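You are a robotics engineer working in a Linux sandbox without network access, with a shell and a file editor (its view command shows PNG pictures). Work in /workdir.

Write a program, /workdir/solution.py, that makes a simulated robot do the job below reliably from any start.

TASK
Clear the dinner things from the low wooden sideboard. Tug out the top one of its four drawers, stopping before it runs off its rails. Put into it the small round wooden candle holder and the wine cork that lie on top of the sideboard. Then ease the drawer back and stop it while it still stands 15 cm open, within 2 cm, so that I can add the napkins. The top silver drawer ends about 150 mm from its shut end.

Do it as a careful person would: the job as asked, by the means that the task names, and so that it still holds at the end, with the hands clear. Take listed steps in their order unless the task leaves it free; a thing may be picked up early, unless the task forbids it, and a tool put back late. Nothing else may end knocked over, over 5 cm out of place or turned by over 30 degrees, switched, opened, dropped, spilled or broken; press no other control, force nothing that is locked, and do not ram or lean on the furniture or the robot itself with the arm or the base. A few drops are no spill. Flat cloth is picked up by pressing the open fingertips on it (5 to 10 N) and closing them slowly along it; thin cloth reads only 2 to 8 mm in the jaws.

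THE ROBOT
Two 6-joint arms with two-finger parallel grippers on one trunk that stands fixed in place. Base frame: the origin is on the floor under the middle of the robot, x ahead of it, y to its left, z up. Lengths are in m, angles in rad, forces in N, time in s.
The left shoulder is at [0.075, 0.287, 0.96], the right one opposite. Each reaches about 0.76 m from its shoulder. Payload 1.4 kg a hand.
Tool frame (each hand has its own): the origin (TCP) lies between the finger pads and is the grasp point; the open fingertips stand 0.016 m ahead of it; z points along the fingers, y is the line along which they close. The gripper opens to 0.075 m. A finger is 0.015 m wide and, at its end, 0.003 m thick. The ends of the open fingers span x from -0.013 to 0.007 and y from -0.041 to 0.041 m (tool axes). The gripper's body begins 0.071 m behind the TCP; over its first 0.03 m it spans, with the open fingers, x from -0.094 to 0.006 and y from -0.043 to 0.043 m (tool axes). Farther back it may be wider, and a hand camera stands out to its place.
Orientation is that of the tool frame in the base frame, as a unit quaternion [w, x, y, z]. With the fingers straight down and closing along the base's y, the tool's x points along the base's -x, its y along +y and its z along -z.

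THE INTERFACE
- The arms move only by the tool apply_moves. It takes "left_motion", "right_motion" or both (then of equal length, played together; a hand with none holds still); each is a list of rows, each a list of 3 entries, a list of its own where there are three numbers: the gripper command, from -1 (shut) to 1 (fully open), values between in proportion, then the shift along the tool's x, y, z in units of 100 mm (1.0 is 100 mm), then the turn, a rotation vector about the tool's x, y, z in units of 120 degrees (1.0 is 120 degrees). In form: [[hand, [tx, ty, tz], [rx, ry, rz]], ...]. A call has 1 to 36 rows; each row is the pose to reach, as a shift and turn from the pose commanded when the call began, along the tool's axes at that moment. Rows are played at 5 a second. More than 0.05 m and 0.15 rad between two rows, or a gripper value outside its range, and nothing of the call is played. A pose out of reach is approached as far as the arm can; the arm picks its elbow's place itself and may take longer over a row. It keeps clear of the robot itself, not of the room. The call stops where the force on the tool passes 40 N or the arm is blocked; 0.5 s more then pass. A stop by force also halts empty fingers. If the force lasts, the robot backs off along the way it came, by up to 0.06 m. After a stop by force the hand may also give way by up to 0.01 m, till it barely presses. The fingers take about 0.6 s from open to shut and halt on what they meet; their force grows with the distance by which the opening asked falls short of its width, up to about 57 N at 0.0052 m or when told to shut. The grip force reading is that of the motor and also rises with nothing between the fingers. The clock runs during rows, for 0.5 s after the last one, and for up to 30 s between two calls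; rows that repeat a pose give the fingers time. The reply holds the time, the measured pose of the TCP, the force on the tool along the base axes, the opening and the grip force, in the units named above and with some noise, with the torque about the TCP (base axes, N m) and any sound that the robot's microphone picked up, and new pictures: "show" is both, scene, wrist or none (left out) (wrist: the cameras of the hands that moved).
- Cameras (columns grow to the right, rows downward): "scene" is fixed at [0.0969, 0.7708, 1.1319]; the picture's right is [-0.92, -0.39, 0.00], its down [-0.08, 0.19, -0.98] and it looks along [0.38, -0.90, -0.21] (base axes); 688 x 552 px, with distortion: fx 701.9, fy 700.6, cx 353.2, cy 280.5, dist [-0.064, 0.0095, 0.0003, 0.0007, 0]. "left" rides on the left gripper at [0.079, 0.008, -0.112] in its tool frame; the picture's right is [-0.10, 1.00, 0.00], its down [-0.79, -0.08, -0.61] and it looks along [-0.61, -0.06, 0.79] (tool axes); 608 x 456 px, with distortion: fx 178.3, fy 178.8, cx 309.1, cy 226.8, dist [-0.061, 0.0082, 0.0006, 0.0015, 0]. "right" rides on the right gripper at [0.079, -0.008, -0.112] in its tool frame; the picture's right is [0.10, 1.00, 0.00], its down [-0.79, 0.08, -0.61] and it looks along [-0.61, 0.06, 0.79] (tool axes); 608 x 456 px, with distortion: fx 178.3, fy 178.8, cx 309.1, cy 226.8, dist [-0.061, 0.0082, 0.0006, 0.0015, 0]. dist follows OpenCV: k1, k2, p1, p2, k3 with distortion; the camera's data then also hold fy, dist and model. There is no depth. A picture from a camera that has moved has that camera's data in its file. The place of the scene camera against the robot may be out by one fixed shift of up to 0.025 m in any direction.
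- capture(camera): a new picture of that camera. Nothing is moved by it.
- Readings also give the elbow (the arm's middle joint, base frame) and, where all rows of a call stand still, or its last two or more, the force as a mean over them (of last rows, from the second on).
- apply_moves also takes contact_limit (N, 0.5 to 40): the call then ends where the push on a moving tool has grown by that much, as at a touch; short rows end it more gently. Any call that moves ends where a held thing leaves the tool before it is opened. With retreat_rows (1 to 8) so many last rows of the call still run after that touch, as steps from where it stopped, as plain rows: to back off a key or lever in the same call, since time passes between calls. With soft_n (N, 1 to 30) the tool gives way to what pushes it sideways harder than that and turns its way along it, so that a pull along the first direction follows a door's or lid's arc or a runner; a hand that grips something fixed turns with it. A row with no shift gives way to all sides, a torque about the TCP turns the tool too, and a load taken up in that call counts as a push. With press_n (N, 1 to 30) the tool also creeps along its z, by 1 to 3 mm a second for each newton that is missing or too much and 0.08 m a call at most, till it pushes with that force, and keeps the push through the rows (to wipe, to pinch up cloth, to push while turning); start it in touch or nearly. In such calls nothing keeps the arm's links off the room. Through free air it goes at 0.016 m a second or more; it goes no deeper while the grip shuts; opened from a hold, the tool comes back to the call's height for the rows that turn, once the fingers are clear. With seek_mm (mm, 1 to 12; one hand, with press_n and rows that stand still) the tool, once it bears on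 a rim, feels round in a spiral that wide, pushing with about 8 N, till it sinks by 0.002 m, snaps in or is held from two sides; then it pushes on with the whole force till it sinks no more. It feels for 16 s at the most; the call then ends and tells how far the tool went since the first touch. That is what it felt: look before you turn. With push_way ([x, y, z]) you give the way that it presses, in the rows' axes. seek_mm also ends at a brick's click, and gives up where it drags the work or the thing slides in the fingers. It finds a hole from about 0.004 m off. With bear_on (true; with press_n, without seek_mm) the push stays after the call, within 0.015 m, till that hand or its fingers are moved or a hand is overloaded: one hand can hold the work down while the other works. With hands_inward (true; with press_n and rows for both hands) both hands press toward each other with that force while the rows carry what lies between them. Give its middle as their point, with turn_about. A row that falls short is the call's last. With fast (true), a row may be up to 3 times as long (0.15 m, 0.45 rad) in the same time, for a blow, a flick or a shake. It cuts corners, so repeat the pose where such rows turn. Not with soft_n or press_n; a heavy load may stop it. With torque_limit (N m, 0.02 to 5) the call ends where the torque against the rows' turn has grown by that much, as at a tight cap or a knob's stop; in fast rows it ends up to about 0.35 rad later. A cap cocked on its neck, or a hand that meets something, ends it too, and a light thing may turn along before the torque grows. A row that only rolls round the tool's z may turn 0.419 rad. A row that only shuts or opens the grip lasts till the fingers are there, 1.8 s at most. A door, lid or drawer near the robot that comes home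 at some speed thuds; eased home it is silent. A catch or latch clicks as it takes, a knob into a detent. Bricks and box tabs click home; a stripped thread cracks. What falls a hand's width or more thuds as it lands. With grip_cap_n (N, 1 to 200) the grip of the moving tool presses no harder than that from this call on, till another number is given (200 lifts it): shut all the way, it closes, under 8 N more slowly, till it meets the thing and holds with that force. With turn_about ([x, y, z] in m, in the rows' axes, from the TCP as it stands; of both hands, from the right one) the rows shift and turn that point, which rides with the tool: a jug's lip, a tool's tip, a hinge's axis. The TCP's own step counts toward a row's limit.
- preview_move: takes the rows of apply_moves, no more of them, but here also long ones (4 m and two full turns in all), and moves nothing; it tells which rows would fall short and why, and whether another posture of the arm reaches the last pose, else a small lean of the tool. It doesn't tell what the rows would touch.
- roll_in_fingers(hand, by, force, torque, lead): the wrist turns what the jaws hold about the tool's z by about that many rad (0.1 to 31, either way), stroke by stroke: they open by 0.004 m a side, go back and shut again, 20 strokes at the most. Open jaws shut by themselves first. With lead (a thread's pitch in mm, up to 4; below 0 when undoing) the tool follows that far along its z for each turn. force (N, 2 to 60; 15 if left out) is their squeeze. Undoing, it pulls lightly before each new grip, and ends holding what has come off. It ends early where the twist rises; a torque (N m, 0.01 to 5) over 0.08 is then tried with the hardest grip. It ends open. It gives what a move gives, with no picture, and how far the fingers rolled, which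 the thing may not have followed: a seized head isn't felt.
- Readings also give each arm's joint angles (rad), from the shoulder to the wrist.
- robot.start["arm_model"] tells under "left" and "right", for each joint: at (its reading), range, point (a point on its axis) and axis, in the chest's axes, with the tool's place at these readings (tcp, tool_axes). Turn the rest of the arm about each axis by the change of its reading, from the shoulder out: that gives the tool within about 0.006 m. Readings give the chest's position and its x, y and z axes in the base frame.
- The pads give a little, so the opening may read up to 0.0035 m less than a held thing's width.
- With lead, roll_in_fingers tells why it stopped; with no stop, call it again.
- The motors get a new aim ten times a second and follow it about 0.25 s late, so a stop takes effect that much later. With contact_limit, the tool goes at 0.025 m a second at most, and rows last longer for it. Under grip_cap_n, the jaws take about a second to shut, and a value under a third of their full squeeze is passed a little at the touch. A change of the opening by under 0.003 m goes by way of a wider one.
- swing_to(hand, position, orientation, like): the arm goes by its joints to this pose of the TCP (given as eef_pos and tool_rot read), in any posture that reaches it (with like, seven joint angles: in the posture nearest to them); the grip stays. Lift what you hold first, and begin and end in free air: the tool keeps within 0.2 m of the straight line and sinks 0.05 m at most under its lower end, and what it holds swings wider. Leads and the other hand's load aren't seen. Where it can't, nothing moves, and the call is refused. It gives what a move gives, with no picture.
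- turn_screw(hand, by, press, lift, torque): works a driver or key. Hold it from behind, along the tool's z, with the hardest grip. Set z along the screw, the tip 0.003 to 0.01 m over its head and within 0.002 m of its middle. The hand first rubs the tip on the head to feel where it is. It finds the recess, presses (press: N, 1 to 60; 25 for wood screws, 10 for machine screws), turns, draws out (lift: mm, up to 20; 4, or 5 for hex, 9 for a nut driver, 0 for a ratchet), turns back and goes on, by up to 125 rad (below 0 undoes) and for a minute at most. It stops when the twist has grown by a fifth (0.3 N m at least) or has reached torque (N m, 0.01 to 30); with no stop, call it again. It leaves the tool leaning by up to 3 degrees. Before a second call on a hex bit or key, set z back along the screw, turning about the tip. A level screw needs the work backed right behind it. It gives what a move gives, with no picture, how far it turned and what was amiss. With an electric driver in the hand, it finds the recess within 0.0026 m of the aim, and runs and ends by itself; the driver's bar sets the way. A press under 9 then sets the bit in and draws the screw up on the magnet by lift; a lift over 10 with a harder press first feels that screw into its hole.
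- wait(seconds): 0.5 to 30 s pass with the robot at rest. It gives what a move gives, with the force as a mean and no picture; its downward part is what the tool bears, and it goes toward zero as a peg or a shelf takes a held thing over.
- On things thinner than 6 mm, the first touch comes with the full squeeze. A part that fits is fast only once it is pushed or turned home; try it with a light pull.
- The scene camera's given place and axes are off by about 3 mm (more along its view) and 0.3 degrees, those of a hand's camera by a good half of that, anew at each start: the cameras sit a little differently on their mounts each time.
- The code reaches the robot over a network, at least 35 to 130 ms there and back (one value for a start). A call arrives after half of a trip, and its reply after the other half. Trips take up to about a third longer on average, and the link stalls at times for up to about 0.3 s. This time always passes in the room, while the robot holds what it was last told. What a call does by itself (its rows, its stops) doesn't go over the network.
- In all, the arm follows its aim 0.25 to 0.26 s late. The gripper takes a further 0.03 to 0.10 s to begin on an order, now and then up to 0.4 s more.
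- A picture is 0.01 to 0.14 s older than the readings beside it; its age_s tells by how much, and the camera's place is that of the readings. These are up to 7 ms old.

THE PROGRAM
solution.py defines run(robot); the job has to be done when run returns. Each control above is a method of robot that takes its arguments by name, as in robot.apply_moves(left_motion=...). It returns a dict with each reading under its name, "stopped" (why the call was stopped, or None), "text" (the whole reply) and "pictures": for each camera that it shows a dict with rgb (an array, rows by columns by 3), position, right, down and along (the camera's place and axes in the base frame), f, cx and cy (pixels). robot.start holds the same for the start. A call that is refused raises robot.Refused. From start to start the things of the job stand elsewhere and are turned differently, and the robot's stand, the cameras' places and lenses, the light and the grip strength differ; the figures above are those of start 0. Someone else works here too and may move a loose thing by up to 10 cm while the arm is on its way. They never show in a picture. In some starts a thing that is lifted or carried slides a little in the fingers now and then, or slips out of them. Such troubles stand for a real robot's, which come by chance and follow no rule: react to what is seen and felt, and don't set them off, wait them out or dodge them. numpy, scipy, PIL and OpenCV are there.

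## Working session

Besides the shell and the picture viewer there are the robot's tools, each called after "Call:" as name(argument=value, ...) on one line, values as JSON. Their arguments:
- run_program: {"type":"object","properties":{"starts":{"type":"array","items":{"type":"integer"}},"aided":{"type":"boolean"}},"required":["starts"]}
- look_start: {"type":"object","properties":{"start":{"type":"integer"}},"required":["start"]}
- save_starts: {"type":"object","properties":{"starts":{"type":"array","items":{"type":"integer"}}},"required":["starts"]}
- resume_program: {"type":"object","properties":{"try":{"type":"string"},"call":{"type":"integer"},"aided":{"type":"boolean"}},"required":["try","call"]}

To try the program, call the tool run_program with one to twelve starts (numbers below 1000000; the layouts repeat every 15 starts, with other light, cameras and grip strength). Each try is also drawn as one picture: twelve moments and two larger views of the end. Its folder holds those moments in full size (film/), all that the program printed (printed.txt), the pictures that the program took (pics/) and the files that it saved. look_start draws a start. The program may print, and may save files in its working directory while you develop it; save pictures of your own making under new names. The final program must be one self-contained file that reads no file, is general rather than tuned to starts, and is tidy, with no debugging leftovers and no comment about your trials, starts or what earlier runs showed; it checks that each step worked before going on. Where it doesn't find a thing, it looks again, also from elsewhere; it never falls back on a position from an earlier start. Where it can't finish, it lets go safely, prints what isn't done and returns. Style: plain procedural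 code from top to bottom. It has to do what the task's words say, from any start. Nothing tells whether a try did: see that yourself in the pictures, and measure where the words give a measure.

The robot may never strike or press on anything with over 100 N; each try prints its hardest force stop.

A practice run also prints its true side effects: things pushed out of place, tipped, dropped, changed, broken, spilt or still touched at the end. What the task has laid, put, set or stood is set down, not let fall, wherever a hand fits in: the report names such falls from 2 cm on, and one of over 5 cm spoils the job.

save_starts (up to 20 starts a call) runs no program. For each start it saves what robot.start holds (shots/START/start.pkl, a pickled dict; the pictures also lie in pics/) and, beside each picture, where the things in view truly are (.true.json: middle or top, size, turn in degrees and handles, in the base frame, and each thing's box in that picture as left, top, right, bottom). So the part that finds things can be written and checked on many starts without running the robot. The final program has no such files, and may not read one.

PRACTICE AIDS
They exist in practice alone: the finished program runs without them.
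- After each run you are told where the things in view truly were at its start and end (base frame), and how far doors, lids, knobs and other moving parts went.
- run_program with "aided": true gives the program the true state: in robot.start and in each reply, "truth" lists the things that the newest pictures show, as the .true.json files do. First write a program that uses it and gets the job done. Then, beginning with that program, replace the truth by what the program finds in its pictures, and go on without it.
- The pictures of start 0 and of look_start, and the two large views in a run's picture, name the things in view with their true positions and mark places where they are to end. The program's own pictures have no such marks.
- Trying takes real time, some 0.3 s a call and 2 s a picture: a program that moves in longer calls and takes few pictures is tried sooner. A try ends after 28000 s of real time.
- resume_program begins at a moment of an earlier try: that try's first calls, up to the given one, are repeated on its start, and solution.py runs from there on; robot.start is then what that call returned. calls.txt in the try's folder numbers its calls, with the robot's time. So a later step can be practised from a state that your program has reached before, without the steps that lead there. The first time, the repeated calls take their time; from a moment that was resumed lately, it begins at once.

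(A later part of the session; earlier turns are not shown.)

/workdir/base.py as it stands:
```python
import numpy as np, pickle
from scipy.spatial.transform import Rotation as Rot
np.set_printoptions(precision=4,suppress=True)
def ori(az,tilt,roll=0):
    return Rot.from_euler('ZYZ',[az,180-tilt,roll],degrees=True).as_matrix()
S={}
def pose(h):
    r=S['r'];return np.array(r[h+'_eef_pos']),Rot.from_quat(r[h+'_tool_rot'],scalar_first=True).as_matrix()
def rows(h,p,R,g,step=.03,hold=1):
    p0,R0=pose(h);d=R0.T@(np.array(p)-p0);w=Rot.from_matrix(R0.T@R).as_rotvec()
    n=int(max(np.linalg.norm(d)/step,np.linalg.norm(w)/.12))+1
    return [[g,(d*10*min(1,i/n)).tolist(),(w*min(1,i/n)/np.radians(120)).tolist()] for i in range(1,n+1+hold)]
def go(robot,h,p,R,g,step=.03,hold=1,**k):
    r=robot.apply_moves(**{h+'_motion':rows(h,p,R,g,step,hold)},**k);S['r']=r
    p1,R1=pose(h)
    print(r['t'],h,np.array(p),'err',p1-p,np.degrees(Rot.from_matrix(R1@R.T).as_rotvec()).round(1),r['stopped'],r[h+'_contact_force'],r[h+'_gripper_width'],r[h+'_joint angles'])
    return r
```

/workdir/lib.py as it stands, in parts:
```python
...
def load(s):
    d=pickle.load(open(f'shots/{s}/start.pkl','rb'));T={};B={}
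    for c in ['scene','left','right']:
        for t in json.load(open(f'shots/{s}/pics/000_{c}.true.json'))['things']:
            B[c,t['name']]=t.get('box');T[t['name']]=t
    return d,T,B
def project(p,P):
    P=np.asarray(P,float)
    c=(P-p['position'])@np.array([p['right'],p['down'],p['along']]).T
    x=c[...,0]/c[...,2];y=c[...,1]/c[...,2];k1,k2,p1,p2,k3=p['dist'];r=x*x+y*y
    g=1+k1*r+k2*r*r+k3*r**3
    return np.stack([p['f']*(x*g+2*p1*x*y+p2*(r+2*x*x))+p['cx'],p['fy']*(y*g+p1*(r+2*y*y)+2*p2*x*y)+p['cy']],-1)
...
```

Call:
run_program(starts=[12,1], aided=true)

```text
start 12: the program ran to its end; ended at 43 s after 38 calls; force stops 0; side effects: none; picture: runs/002_start12/film.png
truly, at the start (base frame, m): top silver drawer middle [0.786, -0.05, 0.707], slid to 0.0 (shut 0.0, open 0.31); candle holder middle [0.718, -0.074, 0.838], turned 107.0 degrees; wine cork middle [0.754, 0.013, 0.845], turned 108.0 degrees
truly, at the end (base frame, m): top silver drawer middle [0.786, -0.05, 0.707], slid to 0.0 (shut 0.0, open 0.31); candle holder middle [0.718, -0.074, 0.838], turned 107.0 degrees; wine cork middle [0.754, 0.013, 0.845], turned 108.0 degrees
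truly, parts that move: top silver drawer slides from 0 (shut) to 310 (open) mm: 0 at the start, 0 to 0 on the way, 0 at the end; third silver drawer slides from 0 (shut) to 310 (open) mm: 0 at the start, 0 to 0 on the way, 0 at the end
 -0.489, 0.0] rad about the base axes)
dict_keys(['stopped', 'text', 'left hand would fall short', 'truth', 'pictures'])
10.2 right [ 0.3  -0.4   1.04] err [ 0.0006 -0.0008 -0.0044] [ 0.  -0.5 -0.1] None [-2.2, 1.3, -2.7] 0.0 [-0.422, -0.169, 0.0, 1.754, 1.227, 1.428, -0.398]
13.4 left [ 0.4686 -0.05    0.8914] err [-0.0021  0.0017  0.0049] [-0.8 -0.2 -0.4] None [-3.3, 4.9, -0.3] 0.0486 [0.934, 0.771, 0.0, 1.328, 0.489, 2.168, -0.812]
14.8 left [ 0.5251 -0.05    0.8349] err [-0.0007  0.0003  0.0029] [ 0.4 -0.3  0.3] None [-5.2, 5.2, 0.6] 0.0486 [0.852, 1.026, 0.0, 1.112, 0.422, 2.142, -0.892]
16.3 left [ 0.5676 -0.05    0.7924] err [ 0.0022 -0.0035  0.0029] [-0.5 -0.6 -0.1] None [-6.4, 4.8, 1.5] 0.0486 [0.792, 1.255, 0.0, 0.84, 0.422, 2.098, -0.951]
18.6 left [ 0.4332 -0.05    0.9268] err [ 0.0041 -0.001  -0.0115] [ 1.   1.  -0.3] None [0.7, -2.7, -0.8] 0.0486 [0.988, 0.724, 0.0, 1.318, 0.618, 2.194, -0.754]
21.8 left [0.6154 0.0703 0.995 ] err [-0.0067  0.0025  0.0108] [ 0.3 -0.5  0. ] None [-2.4, 1.0, -0.1] 0.0746 [0.394, 0.602, 0.0, 1.204, 0.372, 1.576, -0.005]
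23.5 left [0.6801 0.0436 0.925 ] err [ 0.0022 -0.0033  0.0022] [-0.7 -0.7 -0.2] None [-9.7, 3.4, -1.1] 0.0746 [0.394, 1.04, 0.0, 0.754, 0.372, 1.567, 0.003]
24.8 left [0.6986 0.0359 0.885 ] err [ 0.0006 -0.0008 -0.0003] [-0.2  0.   0.1] None [-9.0, 3.4, -0.5] 0.0746 [0.393, 1.223, 0.0, 0.552, 0.405, 1.571, 0.003]
26.6 left [0.6154 0.0703 0.995 ] err [ 0.0043 -0.0008 -0.0089] [ 0.2  0.7 -0. ] None [5.7, -2.8, 0.8] 0.0746 [0.389, 0.668, 0.0, 1.162, 0.365, 1.569, 0.002]
30.7 left [0.3  0.4  1.04] err [-0.0044  0.0013  0.003 ] [0.2 0.7 0.2] None [-1.4, -0.5, -3.1] 0.0746 [-0.426, -0.162, 0.0, 1.716, 1.278, 1.436, -0.403]
34.4 right [ 0.5761 -0.1227  0.988 ] err [-0.0073 -0.001  -0.0014] [0.4 1.  0.3] None [-4.6, -2.0, -1.9] 0.075 [0.328, 0.389, 0.0, 1.585, 0.22, 1.555, 0.005]
36.0 right [ 0.6423 -0.1     0.918 ] err [0.0043 0.0012 0.0049] [ 0.3 -0.3 -0. ] None [-1.1, -0.9, 0.3] 0.075 [0.33, 0.757, 0.0, 1.276, 0.143, 1.567, 0.002]
37.3 right [ 0.6613 -0.0935  0.878 ] err [-0.0011 -0.0001 -0.0028] [-0.2  0.4  0.1] None [-6.5, -1.9, -0.1] 0.075 [0.332, 0.883, 0.0, 1.237, 0.068, 1.571, -0.002]
39.1 right [ 0.5761 -0.1227  0.988 ] err [ 0.0059  0.0026 -0.0017] [ 0.2 -1.  -0. ] None [4.8, 0.1, 0.2] 0.075 [0.332, 0.426, 0.0, 1.559, 0.178, 1.573, -0.003]
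42.8 right [ 0.3  -0.4   1.04] err [-0.0034  0.0015  0.0005] [-0.2  0.7  0.1] None [3.5, -1.2, 0.3] 0.075 [-0.414, -0.166, 0.0, 1.73, 1.265, 1.442, -0.393]

start 1: the program ran to its end; ended at 40 s after 38 calls; force stops 0; side effects: none; picture: runs/002_start1/film.png
truly, at the start (base frame, m): top silver drawer middle [0.636, 0.05, 0.707], slid to 0.0 (shut 0.0, open 0.31); candle holder middle [0.688, -0.157, 0.838], turned -118.0 degrees; wine cork middle [0.631, 0.059, 0.845], turned 28.0 degrees
truly, at the end (base frame, m): top silver drawer middle [0.636, 0.05, 0.707], slid to 0.0 (shut 0.0, open 0.31); candle holder middle [0.688, -0.157, 0.838], turned -118.0 degrees; wine cork middle [0.631, 0.059, 0.845], turned 28.0 degrees
truly, parts that move: top silver drawer slides from 0 (shut) to 310 (open) mm: 0 at the start, 0 to 0 on the way, 0 at the end; third silver drawer slides from 0 (shut) to 310 (open) mm: 0 at the start, 0 to 0 on the way, 0 at the end
t does with the tool turned by [-0.175, -0.489, 0.0] rad about the base axes)
dict_keys(['stopped', 'text', 'left hand would fall short', 'truth', 'pictures'])
9.5 right [ 0.3  -0.4   1.04] err [ 0.0009 -0.0015 -0.0006] [-0.  -0.4  0.1] None [-0.7, 1.0, -1.3] 0.0 [-0.426, -0.161, 0.0, 1.731, 1.246, 1.426, -0.403]
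12.7 left [0.3186 0.05   0.8914] err [-0.0017  0.0027  0.0003] [-0.5  0.1  0. ] None [-0.9, 3.2, 0.5] 0.0487 [1.122, 0.236, 0.0, 2.159, 0.332, 2.257, -0.595]
14.2 left [0.3751 0.05   0.8349] err [-0.001  -0.0007  0.0032] [ 0.1 -0.8 -0.2] None [-2.5, 3.6, 1.0] 0.0487 [0.986, 0.463, 0.0, 2.131, 0.035, 2.21, -0.763]
15.6 left [0.4176 0.05   0.7924] err [ 0.0001 -0.0001  0.0003] [0.3 0.2 0.2] None [-3.4, 2.6, 2.5] 0.0487 [0.887, 0.66, 0.0, 2.035, -0.108, 2.154, -0.853]
17.9 left [0.2832 0.05   0.9268] err [ 0.0021  0.0024 -0.0091] [ 0.9  1.1 -0.2] None [1.9, -0.5, -2.2] 0.0487 [1.213, 0.168, 0.0, 2.108, 0.546, 2.283, -0.489]
21.1 left [0.4928 0.1173 0.995 ] err [-0.0048 -0.0001  0.007 ] [-0.4 -0.6 -0.4] None [-5.6, 1.7, -2.0] 0.0748 [0.401, 0.093, 0.0, 1.913, 0.166, 1.566, 0.0]
22.8 left [0.5573 0.0901 0.925 ] err [ 0.0001 -0.0015  0.0022] [-0.3 -0.1 -0. ] None [-4.1, 0.7, 0.0] 0.0748 [0.401, 0.452, 0.0, 1.752, -0.026, 1.569, 0.005]
24.0 left [0.5757 0.0823 0.885 ] err [ 0.0004 -0.0006  0.0007] [-0.2  0.1  0.1] None [-4.2, 1.5, 0.0] 0.0748 [0.4, 0.59, 0.0, 1.716, -0.124, 1.571, 0.005]
25.9 left [0.4928 0.1173 0.995 ] err [ 0.0056 -0.0026 -0.004 ] [-0.3 -0.6  0. ] None [5.3, -2.7, 0.4] 0.0748 [0.4, 0.14, 0.0, 1.904, 0.124, 1.571, 0.0]
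29.1 left [0.3  0.4  1.04] err [-0.0039 -0.0004  0.0036] [0.2 0.3 0.4] None [-1.9, -1.9, -2.6] 0.0748 [-0.421, -0.169, 0.0, 1.719, 1.272, 1.438, -0.393]
32.1 right [ 0.5417 -0.1903  0.988 ] err [-0.0053 -0.0001 -0.0026] [0.  1.  0.3] None [-3.7, -0.7, -0.8] 0.0748 [0.223, 0.208, 0.0, 1.827, 0.166, 1.562, 0.0]
33.8 right [ 0.61   -0.1748  0.918 ] err [0.0011 0.0009 0.002 ] [ 0.1 -0.   0. ] None [-5.9, -1.1, 0.1] 0.0748 [0.225, 0.552, 0.0, 1.628, 0.002, 1.571, 0.0]
35.0 right [ 0.6295 -0.1703  0.878 ] err [0.0003 0.     0.0005] [0. 0. 0.] None [-4.2, -1.0, 0.3] 0.0748 [0.223, 0.684, 0.0, 1.588, -0.091, 1.571, 0.002]
36.9 right [ 0.5417 -0.1903  0.988 ] err [ 0.0064  0.0018 -0.0006] [ 0.3 -1.   0.1] None [4.1, 0.8, 0.7] 0.0748 [0.223, 0.23, 0.0, 1.815, 0.115, 1.569, 0.0]
40.1 right [ 0.3  -0.4   1.04] err [-0.003   0.0004 -0.002 ] [-0.2  0.7 -0.3] None [1.0, 1.1, -2.5] 0.0748 [-0.417, -0.168, 0.0, 1.74, 1.255, 1.44, -0.393]
```

```bash
cd /workdir; ls runs/002_start12 runs/002_start12/pics; head -60 runs/002_start12/printed.txt | cut -c1-260 | sed -n '1,22p;24p;26p;28p;34p;36p;38p'; grep -E '^[567]0 ' -A1 runs/002_start12/printed.txt | cut -c1-130 | head -50
```

```text
runs/002_start12:
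calls.txt
film
film.png
pics
printed.txt
solution.py

runs/002_start12/pics:
000_left.json
000_left.png
000_right.json
000_right.png
000_scene.json
000_scene.png
001_left.json
001_left.png
002_right.json
002_right.png
002_scene.json
002_scene.png
026_left.json
026_left.png
027_left.json
027_left.png
028_left.json
028_left.png
028_scene.json
028_scene.png
030_left.json
030_left.png
032_left.json
032_left.png
033_left.json
033_left.png
033_scene.json
033_scene.png
037_right.json
037_right.png
038_right.json
038_right.png
040_right.json
040_right.png
040_scene.json
040_scene.png
2.2 left [0.36 0.2  1.04] err [-0.0002 -0.0008 -0.0023] [0.2 0.3 0.5] None [3.0, -2.2, 3.2] 0.0 [0.349, -0.309, 0.0, 1.981, 0.744, 1.635, 0.07]
t: 2.2
left_eef_pos: [0.3598, 0.1992, 1.0377]
left_tool_rot: [0.353, 0.118, 0.927, -0.044]
left_contact_force: [3.0, -2.2, 3.2]
left_ft_torque: [0.03, 0.1, 0.13]
left_gripper_width: 0.0
left_gripper_force: 44.3
left_joint angles: [0.349, -0.309, 0.0, 1.981, 0.744, 1.635, 0.07]
left_elbow: [0.0031, 0.321, 1.2119]
right_eef_pos: [0.283, -0.175, 1.0207]
right_tool_rot: [-0.002, 0.0, 1.0, 0.003]
right_contact_force: [-0.2, 0.3, -0.3]
right_ft_torque: [-0.01, -0.02, -0.01]
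right_gripper_width: 0.075
right_gripper_force: 0.2
right_joint angles: [0.433, 0.098, 0.0, 1.562, 1.482, 1.564, 0.435]
right_elbow: [0.1011, -0.281, 1.2232]
left joints allow a turn about the tool's z of: [2.269, -2.094]
chest position: [0.0001, -0.0001, 0.9601]
chest axes: [[1.0, 0.0, 0.0], [0.0, 1.0, 0.0], [0.0, 0.0, 1.0]]
dict_keys(['stopped', 'text', 't', 'left_eef_pos', 'left_tool_rot', 'left_contact_force', 'left_ft_torque', 'left_gripper_width', 'left_gripper_force', 'left_joint angles', 'left_elbow', 'right_eef_pos', 'right_tool_rot', 'right_contact_force', 'right_ft_torqu
50 0.68 every row is in reach
50 0.7 left hand would fall short: row 15, 16 (row 15: the arm is stretched; short by 0.022 m and 0.0 rad; no clear posture reaches the last pose from here; it does with the tool turned by [-0.175, -0.489, 0.0] rad about the base axes)
50 0.73 left hand would fall short: row 15, 16, 17 (row 15: the arm is stretched; short by 0.03 m and 0.0 rad; no clear posture reaches the last pose from here)
60 0.72 every row is in reach
60 0.74 left hand would fall short: row 16, 17 (row 16: the arm is stretched; short by 0.028 m and 0.017 rad; no clear posture reaches the last pose from here; it does with the tool turned by [-0.175, -0.489, 0.0] rad about the base axes)
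70 0.68 every row is in reach
50 0.68 every row is in reach
50 0.69 left hand would fall short: row 14, 15 (row 14: the arm is stretched; short by 0.008 m and 0.0 rad; no clear posture reach
50 0.7 left hand would fall short: row 15, 16 (row 15: the arm is stretched; short by 0.022 m and 0.0 rad; no clear posture reache
50 0.72 left hand would fall short: row 14, 15, 16 (row 14: the arm is stretched; short by 0.017 m and 0.0 rad; no clear posture r
50 0.73 left hand would fall short: row 15, 16, 17 (row 15: the arm is stretched; short by 0.03 m and 0.0 rad; no clear posture re
50 0.74 left hand would fall short: row 14, 15, 16, 17 (row 14: the arm is stretched; short by 0.014 m and 0.0 rad; no clear postu
50 0.75 left hand would fall short: row 14, 15, 16, 17 (row 14: the arm is stretched; short by 0.026 m and 0.0 rad; no clear postu
60 0.68 every row is in reach
60 0.69 every row is in reach
60 0.7 every row is in reach
60 0.72 every row is in reach
60 0.73 left hand would fall short: row 16, 17 (row 16: the arm is stretched; short by 0.015 m and 0.017 rad; no clear posture rea
60 0.74 left hand would fall short: row 16, 17 (row 16: the arm is stretched; short by 0.028 m and 0.017 rad; no clear posture rea
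60 0.75 left hand would fall short: row 15, 16, 17 (row 15: the arm is stretched; short by 0.012 m and 0.0 rad; no clear posture r
70 0.68 every row is in reach
70 0.69 every row is in reach
70 0.7 every row is in reach
70 0.72 every row is in reach
70 0.73 every row is in reach
70 0.74 every row is in reach
70 0.75 left hand would fall short: row 16, 17 (row 16: the arm is stretched; short by 0.005 m and 0.0 rad; no clear posture reach
dict_keys(['stopped', 'text', 'left hand would fall short', 'truth', 'pictures'])
```

```bash
cd /workdir; cat > mont.py <<'E'
import sys
from PIL import Image,ImageDraw
def mont(fs,out,cols=3,scale=1.,crop=None):
    ims=[Image.open(f).convert('RGB') if isinstance(f,str) else f for f in fs]
    if crop: ims=[i.crop(crop) for i in ims]
    w=int(min(i.width for i in ims)*scale);h=int(min(i.height for i in ims)*scale)
    W=Image.new('RGB',(w*cols,h*((len(ims)-1)//cols+1)))
    for k,(i,f) in enumerate(zip(ims,fs)):
        i=i.resize((w,h),Image.BICUBIC)
        if isinstance(f,str):ImageDraw.Draw(i).text((3,3),f[-34:],fill='yellow')
        W.paste(i,(w*(k%cols),h*(k//cols)))
    W.save(out)
if __name__=='__main__': mont(sys.argv[3:],'pics/a.png',int(sys.argv[1]),float(sys.argv[2]))
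E
P=runs/002_start12/pics; python3 mont.py 3 1 $P/001_left.png $P/002_right.png $P/026_left.png $P/028_left.png $P/030_left.png $P/033_left.png $P/037_right.png $P/040_right.png $P/033_scene.png
```

```text
(no output)
```

View /workdir/pics/a.png

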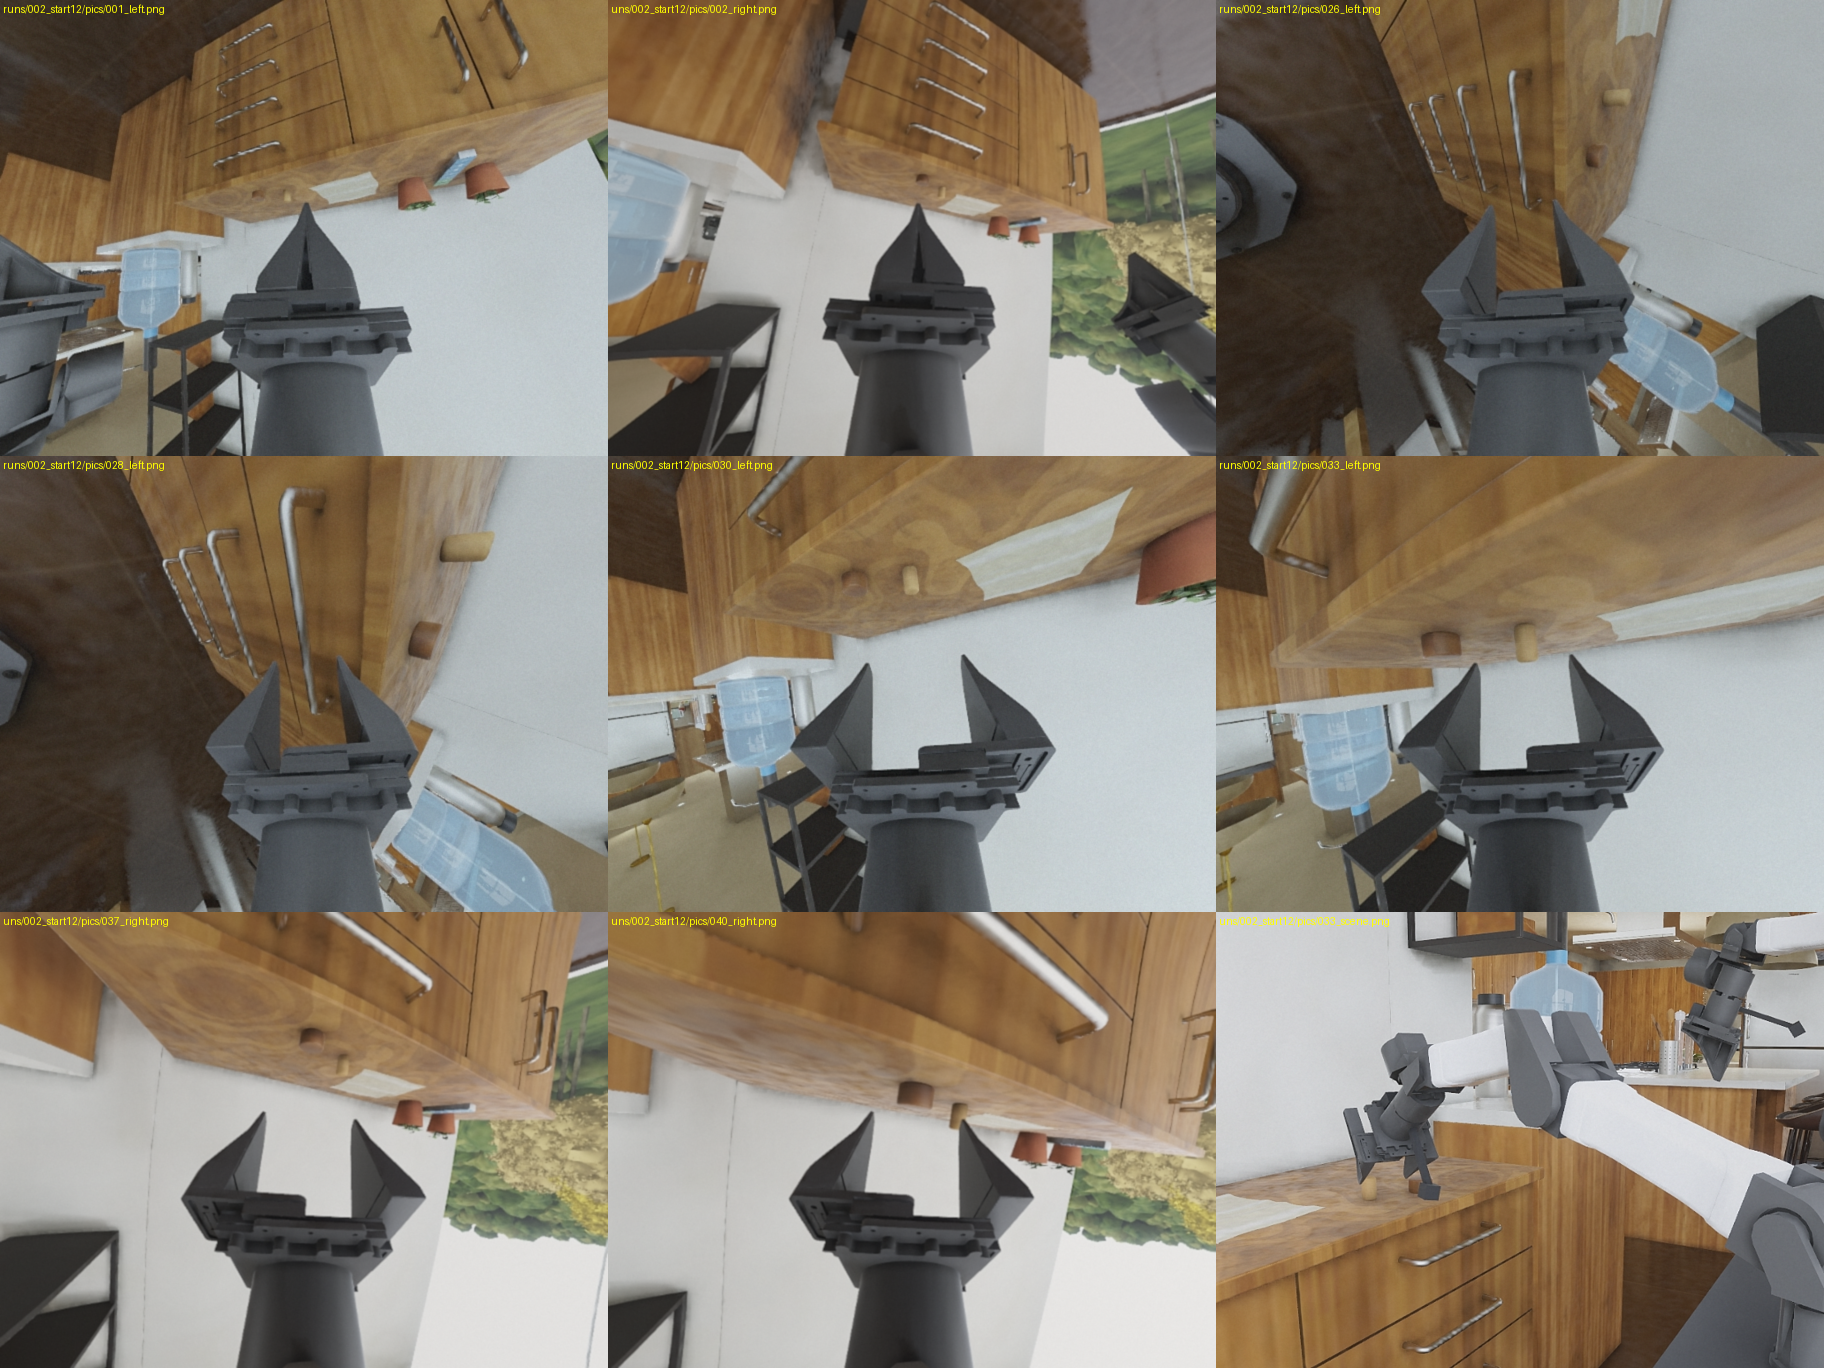

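```bash
cd /workdir; cat >> lib.py <<'E'
def loadpic(f):
    p=json.load(open(f[:-4]+'.json'))
    for k in ['position','right','down','along','dist']:p[k]=np.array(p[k],float)
    p['rgb']=np.array(Image.open(f).convert('RGB'));return p
E
cat > man.py <<'E'
from lib import *
def segments(p,hand=True):
    h,w=p['rgb'].shape[:2]
    K=np.array([[p['f'],0,p['cx']],[0,p['fy'],p['cy']],[0,0,1]])
    N=K.copy();N[:2,2]+=50
    mx,my=cv2.initUndistortRectifyMap(K,np.array(p['dist']),None,N,(w+100,h+100),cv2.CV_32FC1)
    g=cv2.remap(p['rgb'],mx,my,cv2.INTER_LINEAR)
    out=[]
    lsd=cv2.createLineSegmentDetector(cv2.LSD_REFINE_STD,0.8,0.6,1.0)
    for ch in (1,):
        s=lsd.detect(np.ascontiguousarray(g[...,ch]))[0]
        if s is not None: out.append(s.reshape(-1,2,2))
    s=np.concatenate(out);L=np.linalg.norm(s[:,0]-s[:,1],axis=1);m=s.mean(1).astype(int)
    u,v=mx[m[:,1],m[:,0]],my[m[:,1],m[:,0]]
    ok=(L>14)&(u>4)&(u<w-5)&(v>4)&(v<h-5)
    if hand: ok&=~((np.abs(u-p['cx'])<np.minimum(.8*p['f'],.35*p['f']+1.1*(v-p['cy']+.18*p['f'])))&(v>p['cy']-.18*p['f']))
    s=s[ok];L=L[ok]
    r=np.concatenate([(s-N[:2,2])/[p['f'],p['fy']],np.ones((len(s),2,1))],2);r/=np.linalg.norm(r,axis=2,keepdims=True)
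    return r,L,s,g
def manhattan(p,hand=True,dbg=False):
    r,L,s,g=segments(p,hand)
    C=np.array([p['right'],p['down'],p['along']]);r=r@C
    n=np.cross(r[:,0],r[:,1]);arc=np.linalg.norm(n,axis=1);n/=arc[:,None]
    sig=0.003+0.35/(L**.5*(arc*p['f'])**.5)
    a=np.radians(np.arange(-9,9.1,1.5));G=np.stack(np.meshgrid(a,a,a),-1).reshape(-1,3)
    e=np.abs(Rot.from_rotvec(G).as_matrix()@n.T).min(1)
    w=G[np.argmax(np.exp(-.5*e**2/(sig**2+.015**2))@L)]
    for sc in (2,1):
        f=least_squares(lambda w:np.abs(Rot.from_rotvec(w).apply(n)).min(1)/sig,w,loss='arctan',f_scale=sc);w=f.x
    inl=f.fun<1.5
    R=Rot.from_rotvec(w)
    if dbg:
        g=g.copy();k=np.abs(R.apply(n)).argmin(1)
        for q,kk,i in zip(s,k,inl): cv2.line(g,tuple(q[0].astype(int).tolist()),tuple(q[1].astype(int).tolist()),[(255,0,0),(0,255,0),(0,0,255)][kk] if i else (255,255,0),1)
        return R,L[inl].sum(),L.sum(),g
    return R,L[inl].sum(),L.sum()
if __name__=='__main__':
    import glob,time
    np.set_printoptions(precision=2,suppress=True)
    for s in range(20):
        d,T,B=load(s);o=[]
        for c in ['scene','left','right']:
            p=dict(d['pictures'][c]);R,a,b=manhattan(p,c!='scene')
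            for k in ['right','down','along']:p[k]=R.apply(p[k])
            o+=[c[0],R.as_rotvec(degrees=True),int(a),int(b)]
            for n in ['wine cork','candle holder']:
                b=B.get((c,n))
                if b and c!='scene': o.append(np.round(np.array([b[0]+b[2],b[1]+b[3]])/2-project(p,T[n]['centre']),1))
        print(s,*o)
    from mont import mont
    ims=[]
    for f in sorted(glob.glob('runs/002_start*/pics/*t.png')):
        t=time.time();R,a,b,g=manhattan(loadpic(f),dbg=True);print(f,R.as_rotvec(degrees=True),int(a),int(b),round(time.time()-t,2));ims.append(Image.fromarray(g))
    mont([ims[i] for i in (2,3,6,9,12,20)],'pics/a.png',3,.9)
E
python3 man.py
```

```text
0 s [ 0.08 -0.02 -0.27] 11262 19007 l [ 0.24 -2.37 -1.39] 3851 6377 [0.6 1.9] r [-0.35 -2.89 -2.11] 5995 9769 [-3.7  1.7]
1 s [-0.15 -0.19  0.11] 7373 15464 l [0.01 0.3  0.81] 4054 7251 [0.5 0.1] r [ 0.09 -3.82  0.77] 6009 9432 [-1.9  0.8]
2 s [-0.11 -0.02  0.07] 5464 12887 l [-1.36 -2.78 -1.12] 3551 7277 [1.5 3.3] r [ 2.34 -1.6   2.89] 5088 8053 [ 0.8 -2.5]
3 s [-0.33  0.16  0.  ] 8512 16081 l [ 1.19 -1.48  0.9 ] 5076 7468 [ 1.4 -1.9] r [-0.77  0.49 -1.46] 5848 8838 [-0.8 -0.3]
4 s [-0.35 -0.04  0.21] 9407 16902 l [ 1.43 -4.07 -0.98] 4317 7262 [4.5 2.7] r [ 1.14 -3.73  4.27] 5115 8492 [0.6 2.8]
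5 s [-1.09  0.46  0.7 ] 5503 11842 l [0.52 0.55 2.37] 4172 7318 [ 1.1 -1.8] r [ 1.48 -1.19  1.33] 5643 8949 [ 0.3 -1.9]
6 s [-0.04  0.13 -0.16] 8258 15501 l [0.04 1.4  0.4 ] 4540 8700 [-3.2 -1.1] [-1.5 -0.3] r [ 1.85 -2.42 -3.34] 3907 7038 [-4.   2.7]
7 s [-0.    0.03  0.22] 10739 18808 l [-0.41 -0.29  0.72] 5064 8396 [ 1.1 -0.3] r [-1.43 -0.72  4.23] 5047 8030 [1.7 0.7] [1.4 0.6]
8 s [0.57 0.4  0.28] 8452 16132 l [ 0.25 -0.03 -2.14] 4021 7595 r [-0.68  2.85 -1.95] 4139 6507 [4.3 2.5]
9 s [-0.27  0.03 -0.11] 13511 21618 l [ 0.15 -1.32 -2.31] 4831 7721 [-1.1  2.3] r [ 0.43  0.82 -0.48] 5065 7987 [ 0.4 -0.8]
10 s [-0.37 -0.07 -0.29] 6859 14311 l [ 1.15 -0.56  0.7 ] 4843 8928 [-0.1  0.7] r [ 0.83 -0.35 -1.5 ] 5940 9118 [-0.2  2. ] [2.8 1.7]
11 s [0.12 0.08 0.31] 6561 12586 l [-0.09 -0.76 -4.84] 4003 6464 [-2.7  1.5] r [-3.36  2.77 -0.82] 5699 8206 [ 3.9 -7.8]
12 s [-0.71 -0.1  -1.01] 12195 20223 l [ 2.46 -1.54 -0.73] 4789 8324 [-0.2 -0.8] [-0.4  1.8] r [-1.95 -1.97  3.15] 5023 8681 [-1.  -3.9] [0.1 0.3]
13 s [-0.04  0.01 -0.03] 10476 19136 l [ 1.48  0.49 -1.09] 4405 7525 [-1.1 -0.6] r [-2.2   1.21 -1.11] 4871 8072
14 s [-0.14 -0.27  0.19] 10063 17969 l [-0.53 -0.78  3.09] 4047 7052 r [0.44 0.6  1.33] 4402 6947
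15 s [ 0.26  0.17 -0.24] 12144 19954 l [ 0.35 -2.53 -1.65] 4502 7951 [0.1 3. ] r [-0.5  -2.77 -2.19] 6223 10059 [1.  2.1]
16 s [ 0.34  0.04 -0.09] 9377 15803 l [0.11 0.33 0.94] 5257 9127 [0.2 0.3] r [-0.05 -3.69  0.93] 6016 8785 [-1.4 -1.2]
17 s [-0.2  -0.03  0.24] 7907 16523 l [-1.53 -2.65 -0.92] 3286 5970 [1.5 3.5] r [ 2.75 -1.78  3.16] 5396 9061 [ 0.8 -2.5]
18 s [-0.02  0.12 -0.47] 10516 18085 l [ 0.78 -1.57  1.06] 3977 6970 [1.1 1.9] r [-1.46  0.7  -1.45] 4442 7261 [-1.  -0.5] [ 2.7 -0.9]
19 s [-0.09 -0.03 -0.25] 9922 18162 l [ 1.28 -4.21 -1.28] 3681 7442 [3.9 3.8] r [ 0.81 -3.38  4.02] 4520 7707 [-0.   1.9]
runs/002_start1/pics/000_left.png [0.01 0.3  0.81] 4054 7251 0.06
runs/002_start1/pics/000_right.png [ 0.09 -3.82  0.77] 6009 9432 0.06
runs/002_start1/pics/001_left.png [-0.41  0.64  0.25] 5246 8450 0.06
runs/002_start1/pics/002_right.png [-0.19 -3.5   0.13] 6852 10260 0.05
runs/002_start1/pics/025_left.png [-0.24  0.79  0.37] 3121 5125 0.05
runs/002_start1/pics/027_left.png [-0.18  0.58  0.05] 2917 5448 0.05
runs/002_start1/pics/028_left.png [-0.62 -0.03 -0.46] 2545 5149 0.05
runs/002_start1/pics/030_left.png [-0.31  0.89 -0.61] 4301 6568 0.05
runs/002_start1/pics/032_left.png [ 0.33  1.04 -0.38] 3526 5844 0.05
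runs/002_start1/pics/033_left.png [-0.55  0.94 -0.81] 3121 5652 0.05
runs/002_start1/pics/037_right.png [-0.29 -3.35 -0.44] 3240 6560 0.05
runs/002_start1/pics/038_right.png [-0.3  -3.26 -0.74] 2510 5615 0.05
runs/002_start1/pics/039_right.png [-0.67 -3.15  0.19] 2391 4889 0.04
runs/002_start12/pics/000_left.png [ 2.46 -1.54 -0.73] 4789 8324 0.06
runs/002_start12/pics/000_right.png [-1.95 -1.97  3.15] 5023 8681 0.05
runs/002_start12/pics/001_left.png [ 1.7  -0.29  0.1 ] 5791 9113 0.06
runs/002_start12/pics/002_right.png [-3.11 -1.82  1.44] 6644 10490 0.06
runs/002_start12/pics/026_left.png [ 2.16 -1.03 -0.04] 2847 4449 0.05
runs/002_start12/pics/027_left.png [ 2.42 -0.86  0.19] 2914 4537 0.05
runs/002_start12/pics/028_left.png [ 2.05 -0.07  0.25] 3132 4875 0.05
runs/002_start12/pics/030_left.png [ 1.36 -0.02  0.45] 5221 8200 0.05
runs/002_start12/pics/032_left.png [2.01 0.08 0.96] 4541 7243 0.06
runs/002_start12/pics/033_left.png [1.97 0.15 0.82] 4307 6489 0.05
runs/002_start12/pics/037_right.png [-3.36 -1.66  0.52] 5569 8553 0.05
runs/002_start12/pics/038_right.png [-3.17 -1.76  0.72] 4544 7643 0.05
runs/002_start12/pics/040_right.png [-3.27 -1.55  0.57] 4934 7538 0.05
```

View /workdir/pics/a.png

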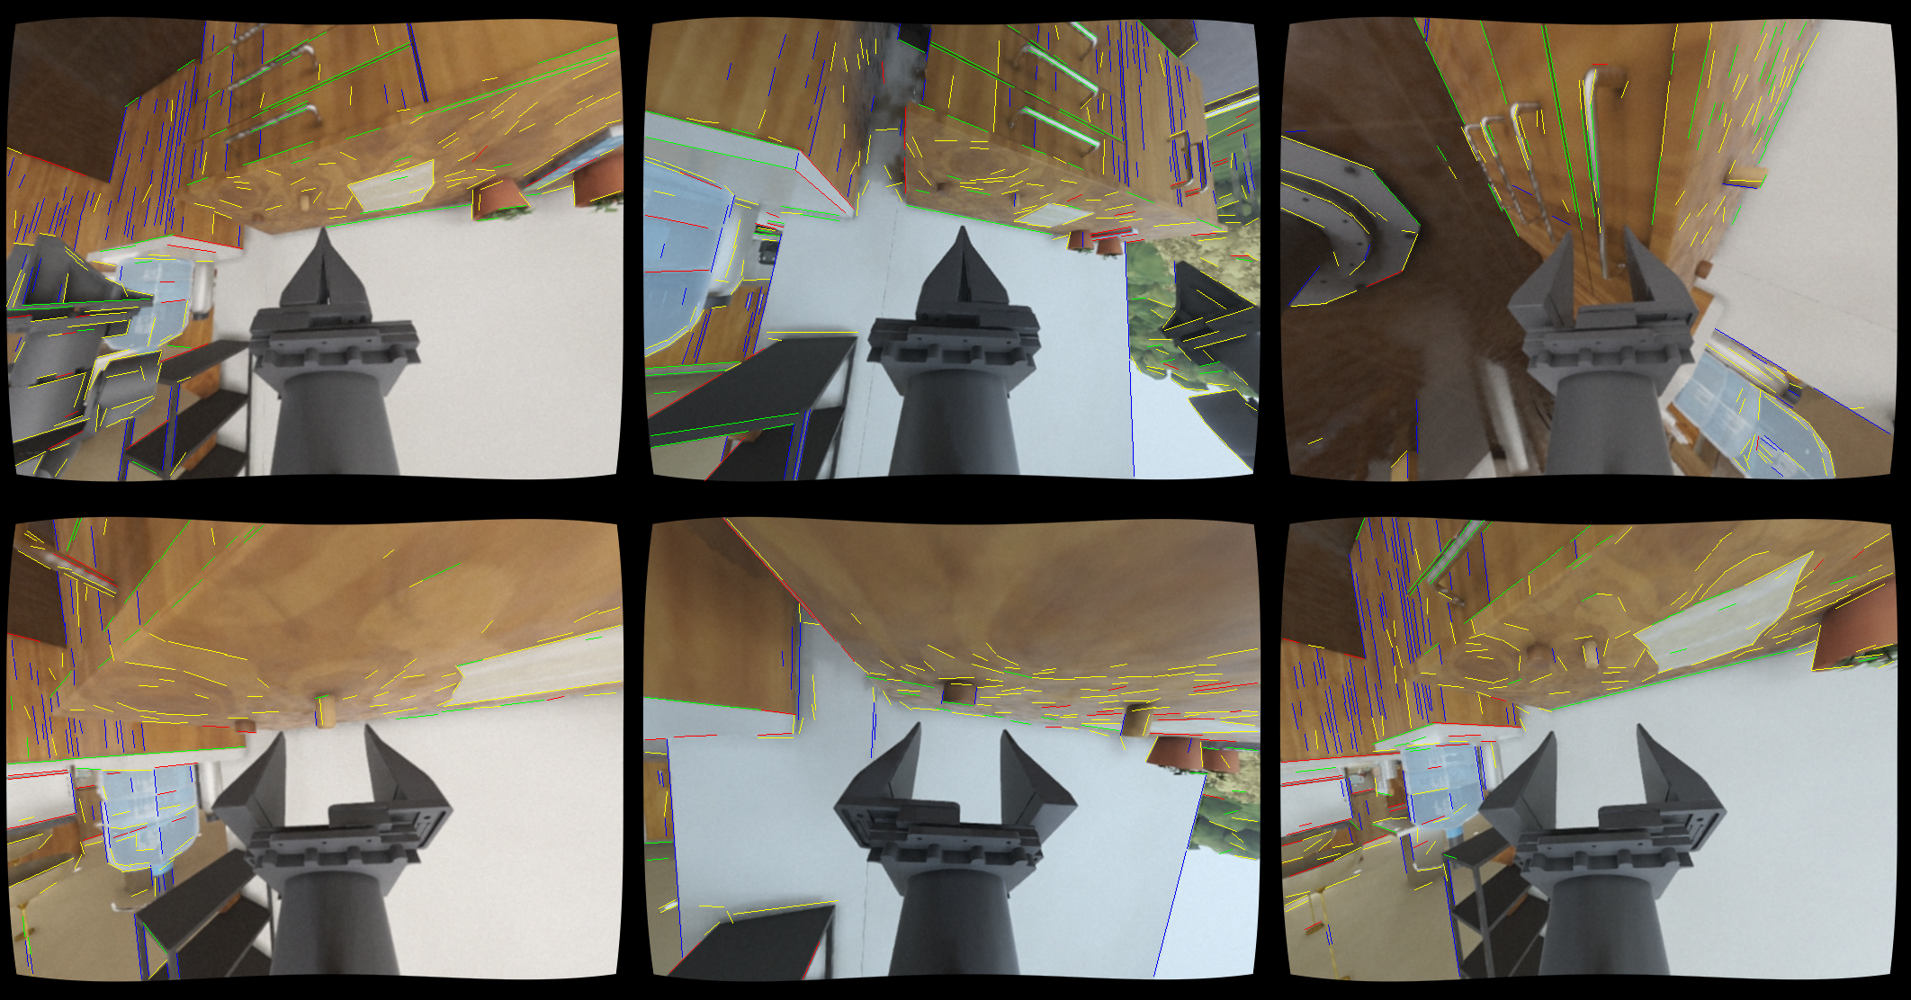

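```bash
cd /workdir; cat > a4.py <<'E'
from man import *
np.set_printoptions(precision=1,suppress=True)
for back in [0,.03,.06,.12,-.03]:
  E=[]
  for s in range(20):
    d,T,B=load(s)
    for c in ['left','right']:
        p=dict(d['pictures'][c]);R,a,b=manhattan(p)
        for k in ['right','down','along']:p[k]=R.apply(p[k])
        piv=np.array(d[c+'_eef_pos'])+[0,0,back]
        p['position']=piv+R.apply(p['position']-piv)
        for n in ['wine cork','candle holder']:
            b=B.get((c,n))
            if b:
                z=(np.array(T[n]['centre'])-p['position'])@p['along']
                E.append((np.array([b[0]+b[2],b[1]+b[3]])/2-project(p,T[n]['centre']))*z/.178)
                if back==0: print(s,c[0],E[-1],end='; ')
  print('\n',back,np.mean(E,0),np.std(E,0))
E
python3 a4.py
cat base.py > solution.py; cat >> solution.py <<'E'
def run(robot):
    S['r']=robot.start
    T={t['name']:t for t in robot.start['truth']}
    H=np.array(T['top silver drawer']['handles'][0])
    go(robot,'right',[.3,-.35,1.04],ori(0,20),1)
    # does the camera touch?
    for z in [.95,.89]:
        go(robot,'left',[.68,.19,z],ori(-10,70),1)
    for z in [.88,.87,.86,.85]:
        go(robot,'left',[.68,.19,z],ori(-10,70),1,step=.005,hold=3,show='both' if z==.85 else 'none')
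    go(robot,'left',[.6,.19,.98],ori(-10,60),1)
    R=ori(0,45,90)
    for d in [.2,.06,0]:
        go(robot,'left',H-d*R[:,2],R,.1,step=.03 if d else .01,show='both' if d==0 else 'none')
    go(robot,'left',*pose('left'),-1,hold=4,show='both')
    p,R=pose('left')
    for i,(dx,t) in enumerate([(.01,45),(.02,45),(.04,45),(.08,40),(.12,30),(.16,20),(.2,10),(.22,0),(.24,0),(.25,0)]):
        print(robot.preview_move(left_motion=rows('left',p-[dx,0,0],ori(0,t,90),-1))['text'])
        go(robot,'left',p-[dx,0,0],ori(0,t,90),-1,step=.008,hold=3,show='both' if dx in(.16,.25) else 'none')
    p,R=pose('left')
    go(robot,'left',p,R,-.1,hold=4)
    go(robot,'left',p+[0,0,.1],R,-.1,step=.015)
    go(robot,'left',[.3,.1,1.0],R,-.1,show='both')
    go(robot,'left',[.36,.15,1.04],ori(-15,20),-1,show='both')
E
```

```text
0 l [2.6 0.4]; 0 r [-6.4 -1.9]; 1 l [0.3 1. ]; 1 r [-6.3 -6.4]; 2 l [8.  3.8]; 2 r [ -5.4 -12.5]; 3 l [ 0.7 -9.2]; 3 r [1.  0.3]; 4 l [11.9  0. ]; 4 r [-5.3 -0.5]; 5 l [-0.8 -4.4]; 5 r [-3.5 -9. ]; 6 l [-10.   -0.1]; 6 l [-4.9  2.3]; 6 r [-11.7   3.1]; 7 l [ 3.1 -1.6]; 7 r [2.3 0.8]; 7 r [1.3 0.4]; 8 r [17.  14.5]; 9 l [-1.   4.5]; 9 r [ 1.  -0.6]; 10 l [-3.7  1. ]; 10 r [-0.2  4.9]; 10 r [9.  4.3]; 11 l [-3.1  2.9]; 11 r [ 17.9 -13.9]; 12 l [-4.9 -5.6]; 12 l [-5.3  2.8]; 12 r [ -3.3 -16.8]; 12 r [ 0.5 -3.2]; 13 l [-4.4 -0.2]; 15 l [1.3 3.5]; 15 r [7.5 0.6]; 16 l [-0.9  1.5]; 16 r [ -4.5 -12.2]; 17 l [8.4 4.6]; 17 r [ -6.5 -13. ]; 18 l [0.1 2.7]; 18 r [1.6 0.3]; 18 r [12.9 -0.8]; 19 l [10.8  3.2]; 19 r [-6.3 -2.3]; 
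 0 [ 0.5 -1.2] [6.8 6.1]

 0.03 [ 0.6 -0.9] [6.6 6. ]

 0.06 [ 0.7 -0.6] [6.5 6. ]

 0.12 [1. 0.] [6.6 6.2]

 -0.03 [ 0.4 -1.5] [7.1 6.1]
```

Call:
run_program(starts=[1], aided=true)

```text
start 1: the program ran to its end; ended at 58 s after 36 calls; force stops 0; side effects: none; picture: runs/003_start1/film.png
truly, at the start (base frame, m): top silver drawer middle [0.636, 0.05, 0.707], slid to 0.0 (shut 0.0, open 0.31); candle holder middle [0.688, -0.157, 0.838], turned -118.0 degrees; wine cork middle [0.631, 0.059, 0.845], turned 28.0 degrees
truly, at the end (base frame, m): top silver drawer middle [0.394, 0.05, 0.707], slid to 0.2419 (shut 0.0, open 0.31); candle holder middle [0.688, -0.157, 0.838], turned -118.0 degrees; top silver drawer compartment top [0.451, 0.05, 0.692], turned 0.0 degrees; wine cork middle [0.631, 0.059, 0.845], turned 28.0 degrees; fork middle [0.391, 0.161, 0.693], turned -1.0 degrees; fork middle [0.391, 0.118, 0.693], turned 0.0 degrees; fork middle [0.391, 0.204, 0.693], turned -1.0 degrees; spoon middle [0.391, 0.068, 0.695], turned -1.0 degrees; fork middle [0.391, 0.244, 0.693], turned 0.0 degrees; spoon middle [0.391, 0.011, 0.695], turned 0.0 degrees; fork middle [0.391, 0.287, 0.693], turned -2.0 degrees; spoon middle [0.391, -0.045, 0.695], turned -2.0 degrees; spoon middle [0.391, -0.157, 0.695], turned -1.0 degrees; spoon middle [0.391, -0.103, 0.695], turned -2.0 degrees
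truly, parts that move: top silver drawer slides from 0 (shut) to 310 (open) mm: 0 at the start, 0 to 241.9 on the way, 241.9 at the end; third silver drawer slides from 0 (shut) to 310 (open) mm: 0 at the start, 0 to 0 on the way, 0 at the end; second silver drawer slides from 0 (shut) to 310 (open) mm: 0 at the start, 0 to 0 on the way, 0 at the end
[0.813, 0.853, 0.0, 1.906, -0.234, 2.112, -0.935]
every row is in reach
31.3 left [0.442  0.0483 0.752 ] err [ 0.0114 -0.0026  0.0002] [-0.9 -1.7 -0.7] None [11.1, -3.2, 0.9] 0.0115 [0.826, 0.841, 0.0, 1.951, -0.288, 2.119, -0.935]
every row is in reach
33.4 left [0.422  0.0483 0.752 ] err [-0.0097 -0.0021 -0.0001] [0.  1.1 0.2] None [4.9, -2.0, 0.4] 0.0115 [0.899, 0.782, 0.0, 2.026, -0.206, 2.145, -0.833]
every row is in reach
35.6 left [0.382  0.0483 0.752 ] err [ 0.0002 -0.0019 -0.0005] [-0.1 -0.6 -0. ] None [4.5, -3.3, 0.4] 0.0113 [0.948, 0.733, 0.0, 2.079, -0.136, 2.128, -0.759]
every row is in reach
38.2 left [0.342  0.0483 0.752 ] err [ 0.001  -0.0012 -0.0017] [-0.  -0.1 -0.2] None [4.9, -4.0, -1.2] 0.0113 [0.979, 0.672, 0.0, 2.07, 0.087, 1.998, -0.663]
every row is in reach
40.7 left [0.302  0.0483 0.752 ] err [ 0.0007 -0.0009 -0.003 ] [-0.1 -0.  -0.4] None [4.6, -4.0, -2.8] 0.0113 [1.011, 0.63, 0.0, 2.068, 0.25, 1.862, -0.595]
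every row is in reach
43.3 left [0.262  0.0483 0.752 ] err [ 0.0013 -0.0008 -0.0033] [-0.1 -0.2 -0.4] None [4.7, -1.8, -5.8] 0.0113 [1.042, 0.609, 0.0, 2.059, 0.38, 1.723, -0.545]
every row is in reach
45.3 left [0.242  0.0483 0.752 ] err [-0.0019  0.0004 -0.0027] [-0.4 -0.7 -0.2] None [-0.1, 1.1, -6.2] 0.0113 [1.028, 0.616, 0.0, 2.023, 0.49, 1.578, -0.546]
every row is in reach
47.3 left [0.222  0.0483 0.752 ] err [ 0.0052 -0.0008 -0.0024] [ 0.1  0.2 -0.4] None [5.2, -3.3, -8.9] 0.0113 [1.058, 0.611, 0.0, 2.033, 0.503, 1.569, -0.52]
left hand would fall short: row 1, 2 (row 1: the arm would meet the robot's body; short by 0.005 m and 0.0 rad; no clear posture reaches the last pose from here; it does with the tool turned by [-0.017, 0.262, 0.017] rad about the base axes)
48.4 left [0.212  0.0483 0.752 ] err [ 0.0038 -0.0008 -0.0021] [ 0.2  0.4 -0.4] None [5.2, -1.6, -10.1] 0.0113 [1.086, 0.599, 0.0, 2.056, 0.494, 1.567, -0.492]
50.3 left [0.2158 0.0475 0.7499] err [-0.0094  0.0075  0.0175] [1.2 2.  1.9] None [2.2, 0.6, -2.2] 0.0336 [1.086, 0.546, 0.0, 2.056, 0.581, 1.545, -0.461]
52.4 left [0.2158 0.0475 0.8499] err [-0.0062  0.0038 -0.001 ] [1.6 1.3 0.9] None [0.1, 0.2, -0.6] 0.0334 [1.091, 0.374, 0.0, 1.925, 0.885, 1.559, -0.471]
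54.6 left [0.3 0.1 1. ] err [-0.0012 -0.0014  0.0018] [-0.7 -0.3 -0.2] None [-1.8, -0.9, -0.7] 0.0334 [0.798, 0.271, 0.0, 1.429, 1.438, 1.566, -0.785]
57.9 left [0.36 0.15 1.04] err [ 0.0012 -0.0018  0.0004] [ 0.1  0.6 -0.9] None [1.8, -2.4, 2.0] 0.0 [0.475, 0.131, 0.0, 1.44, 1.237, 1.635, 0.188]
```

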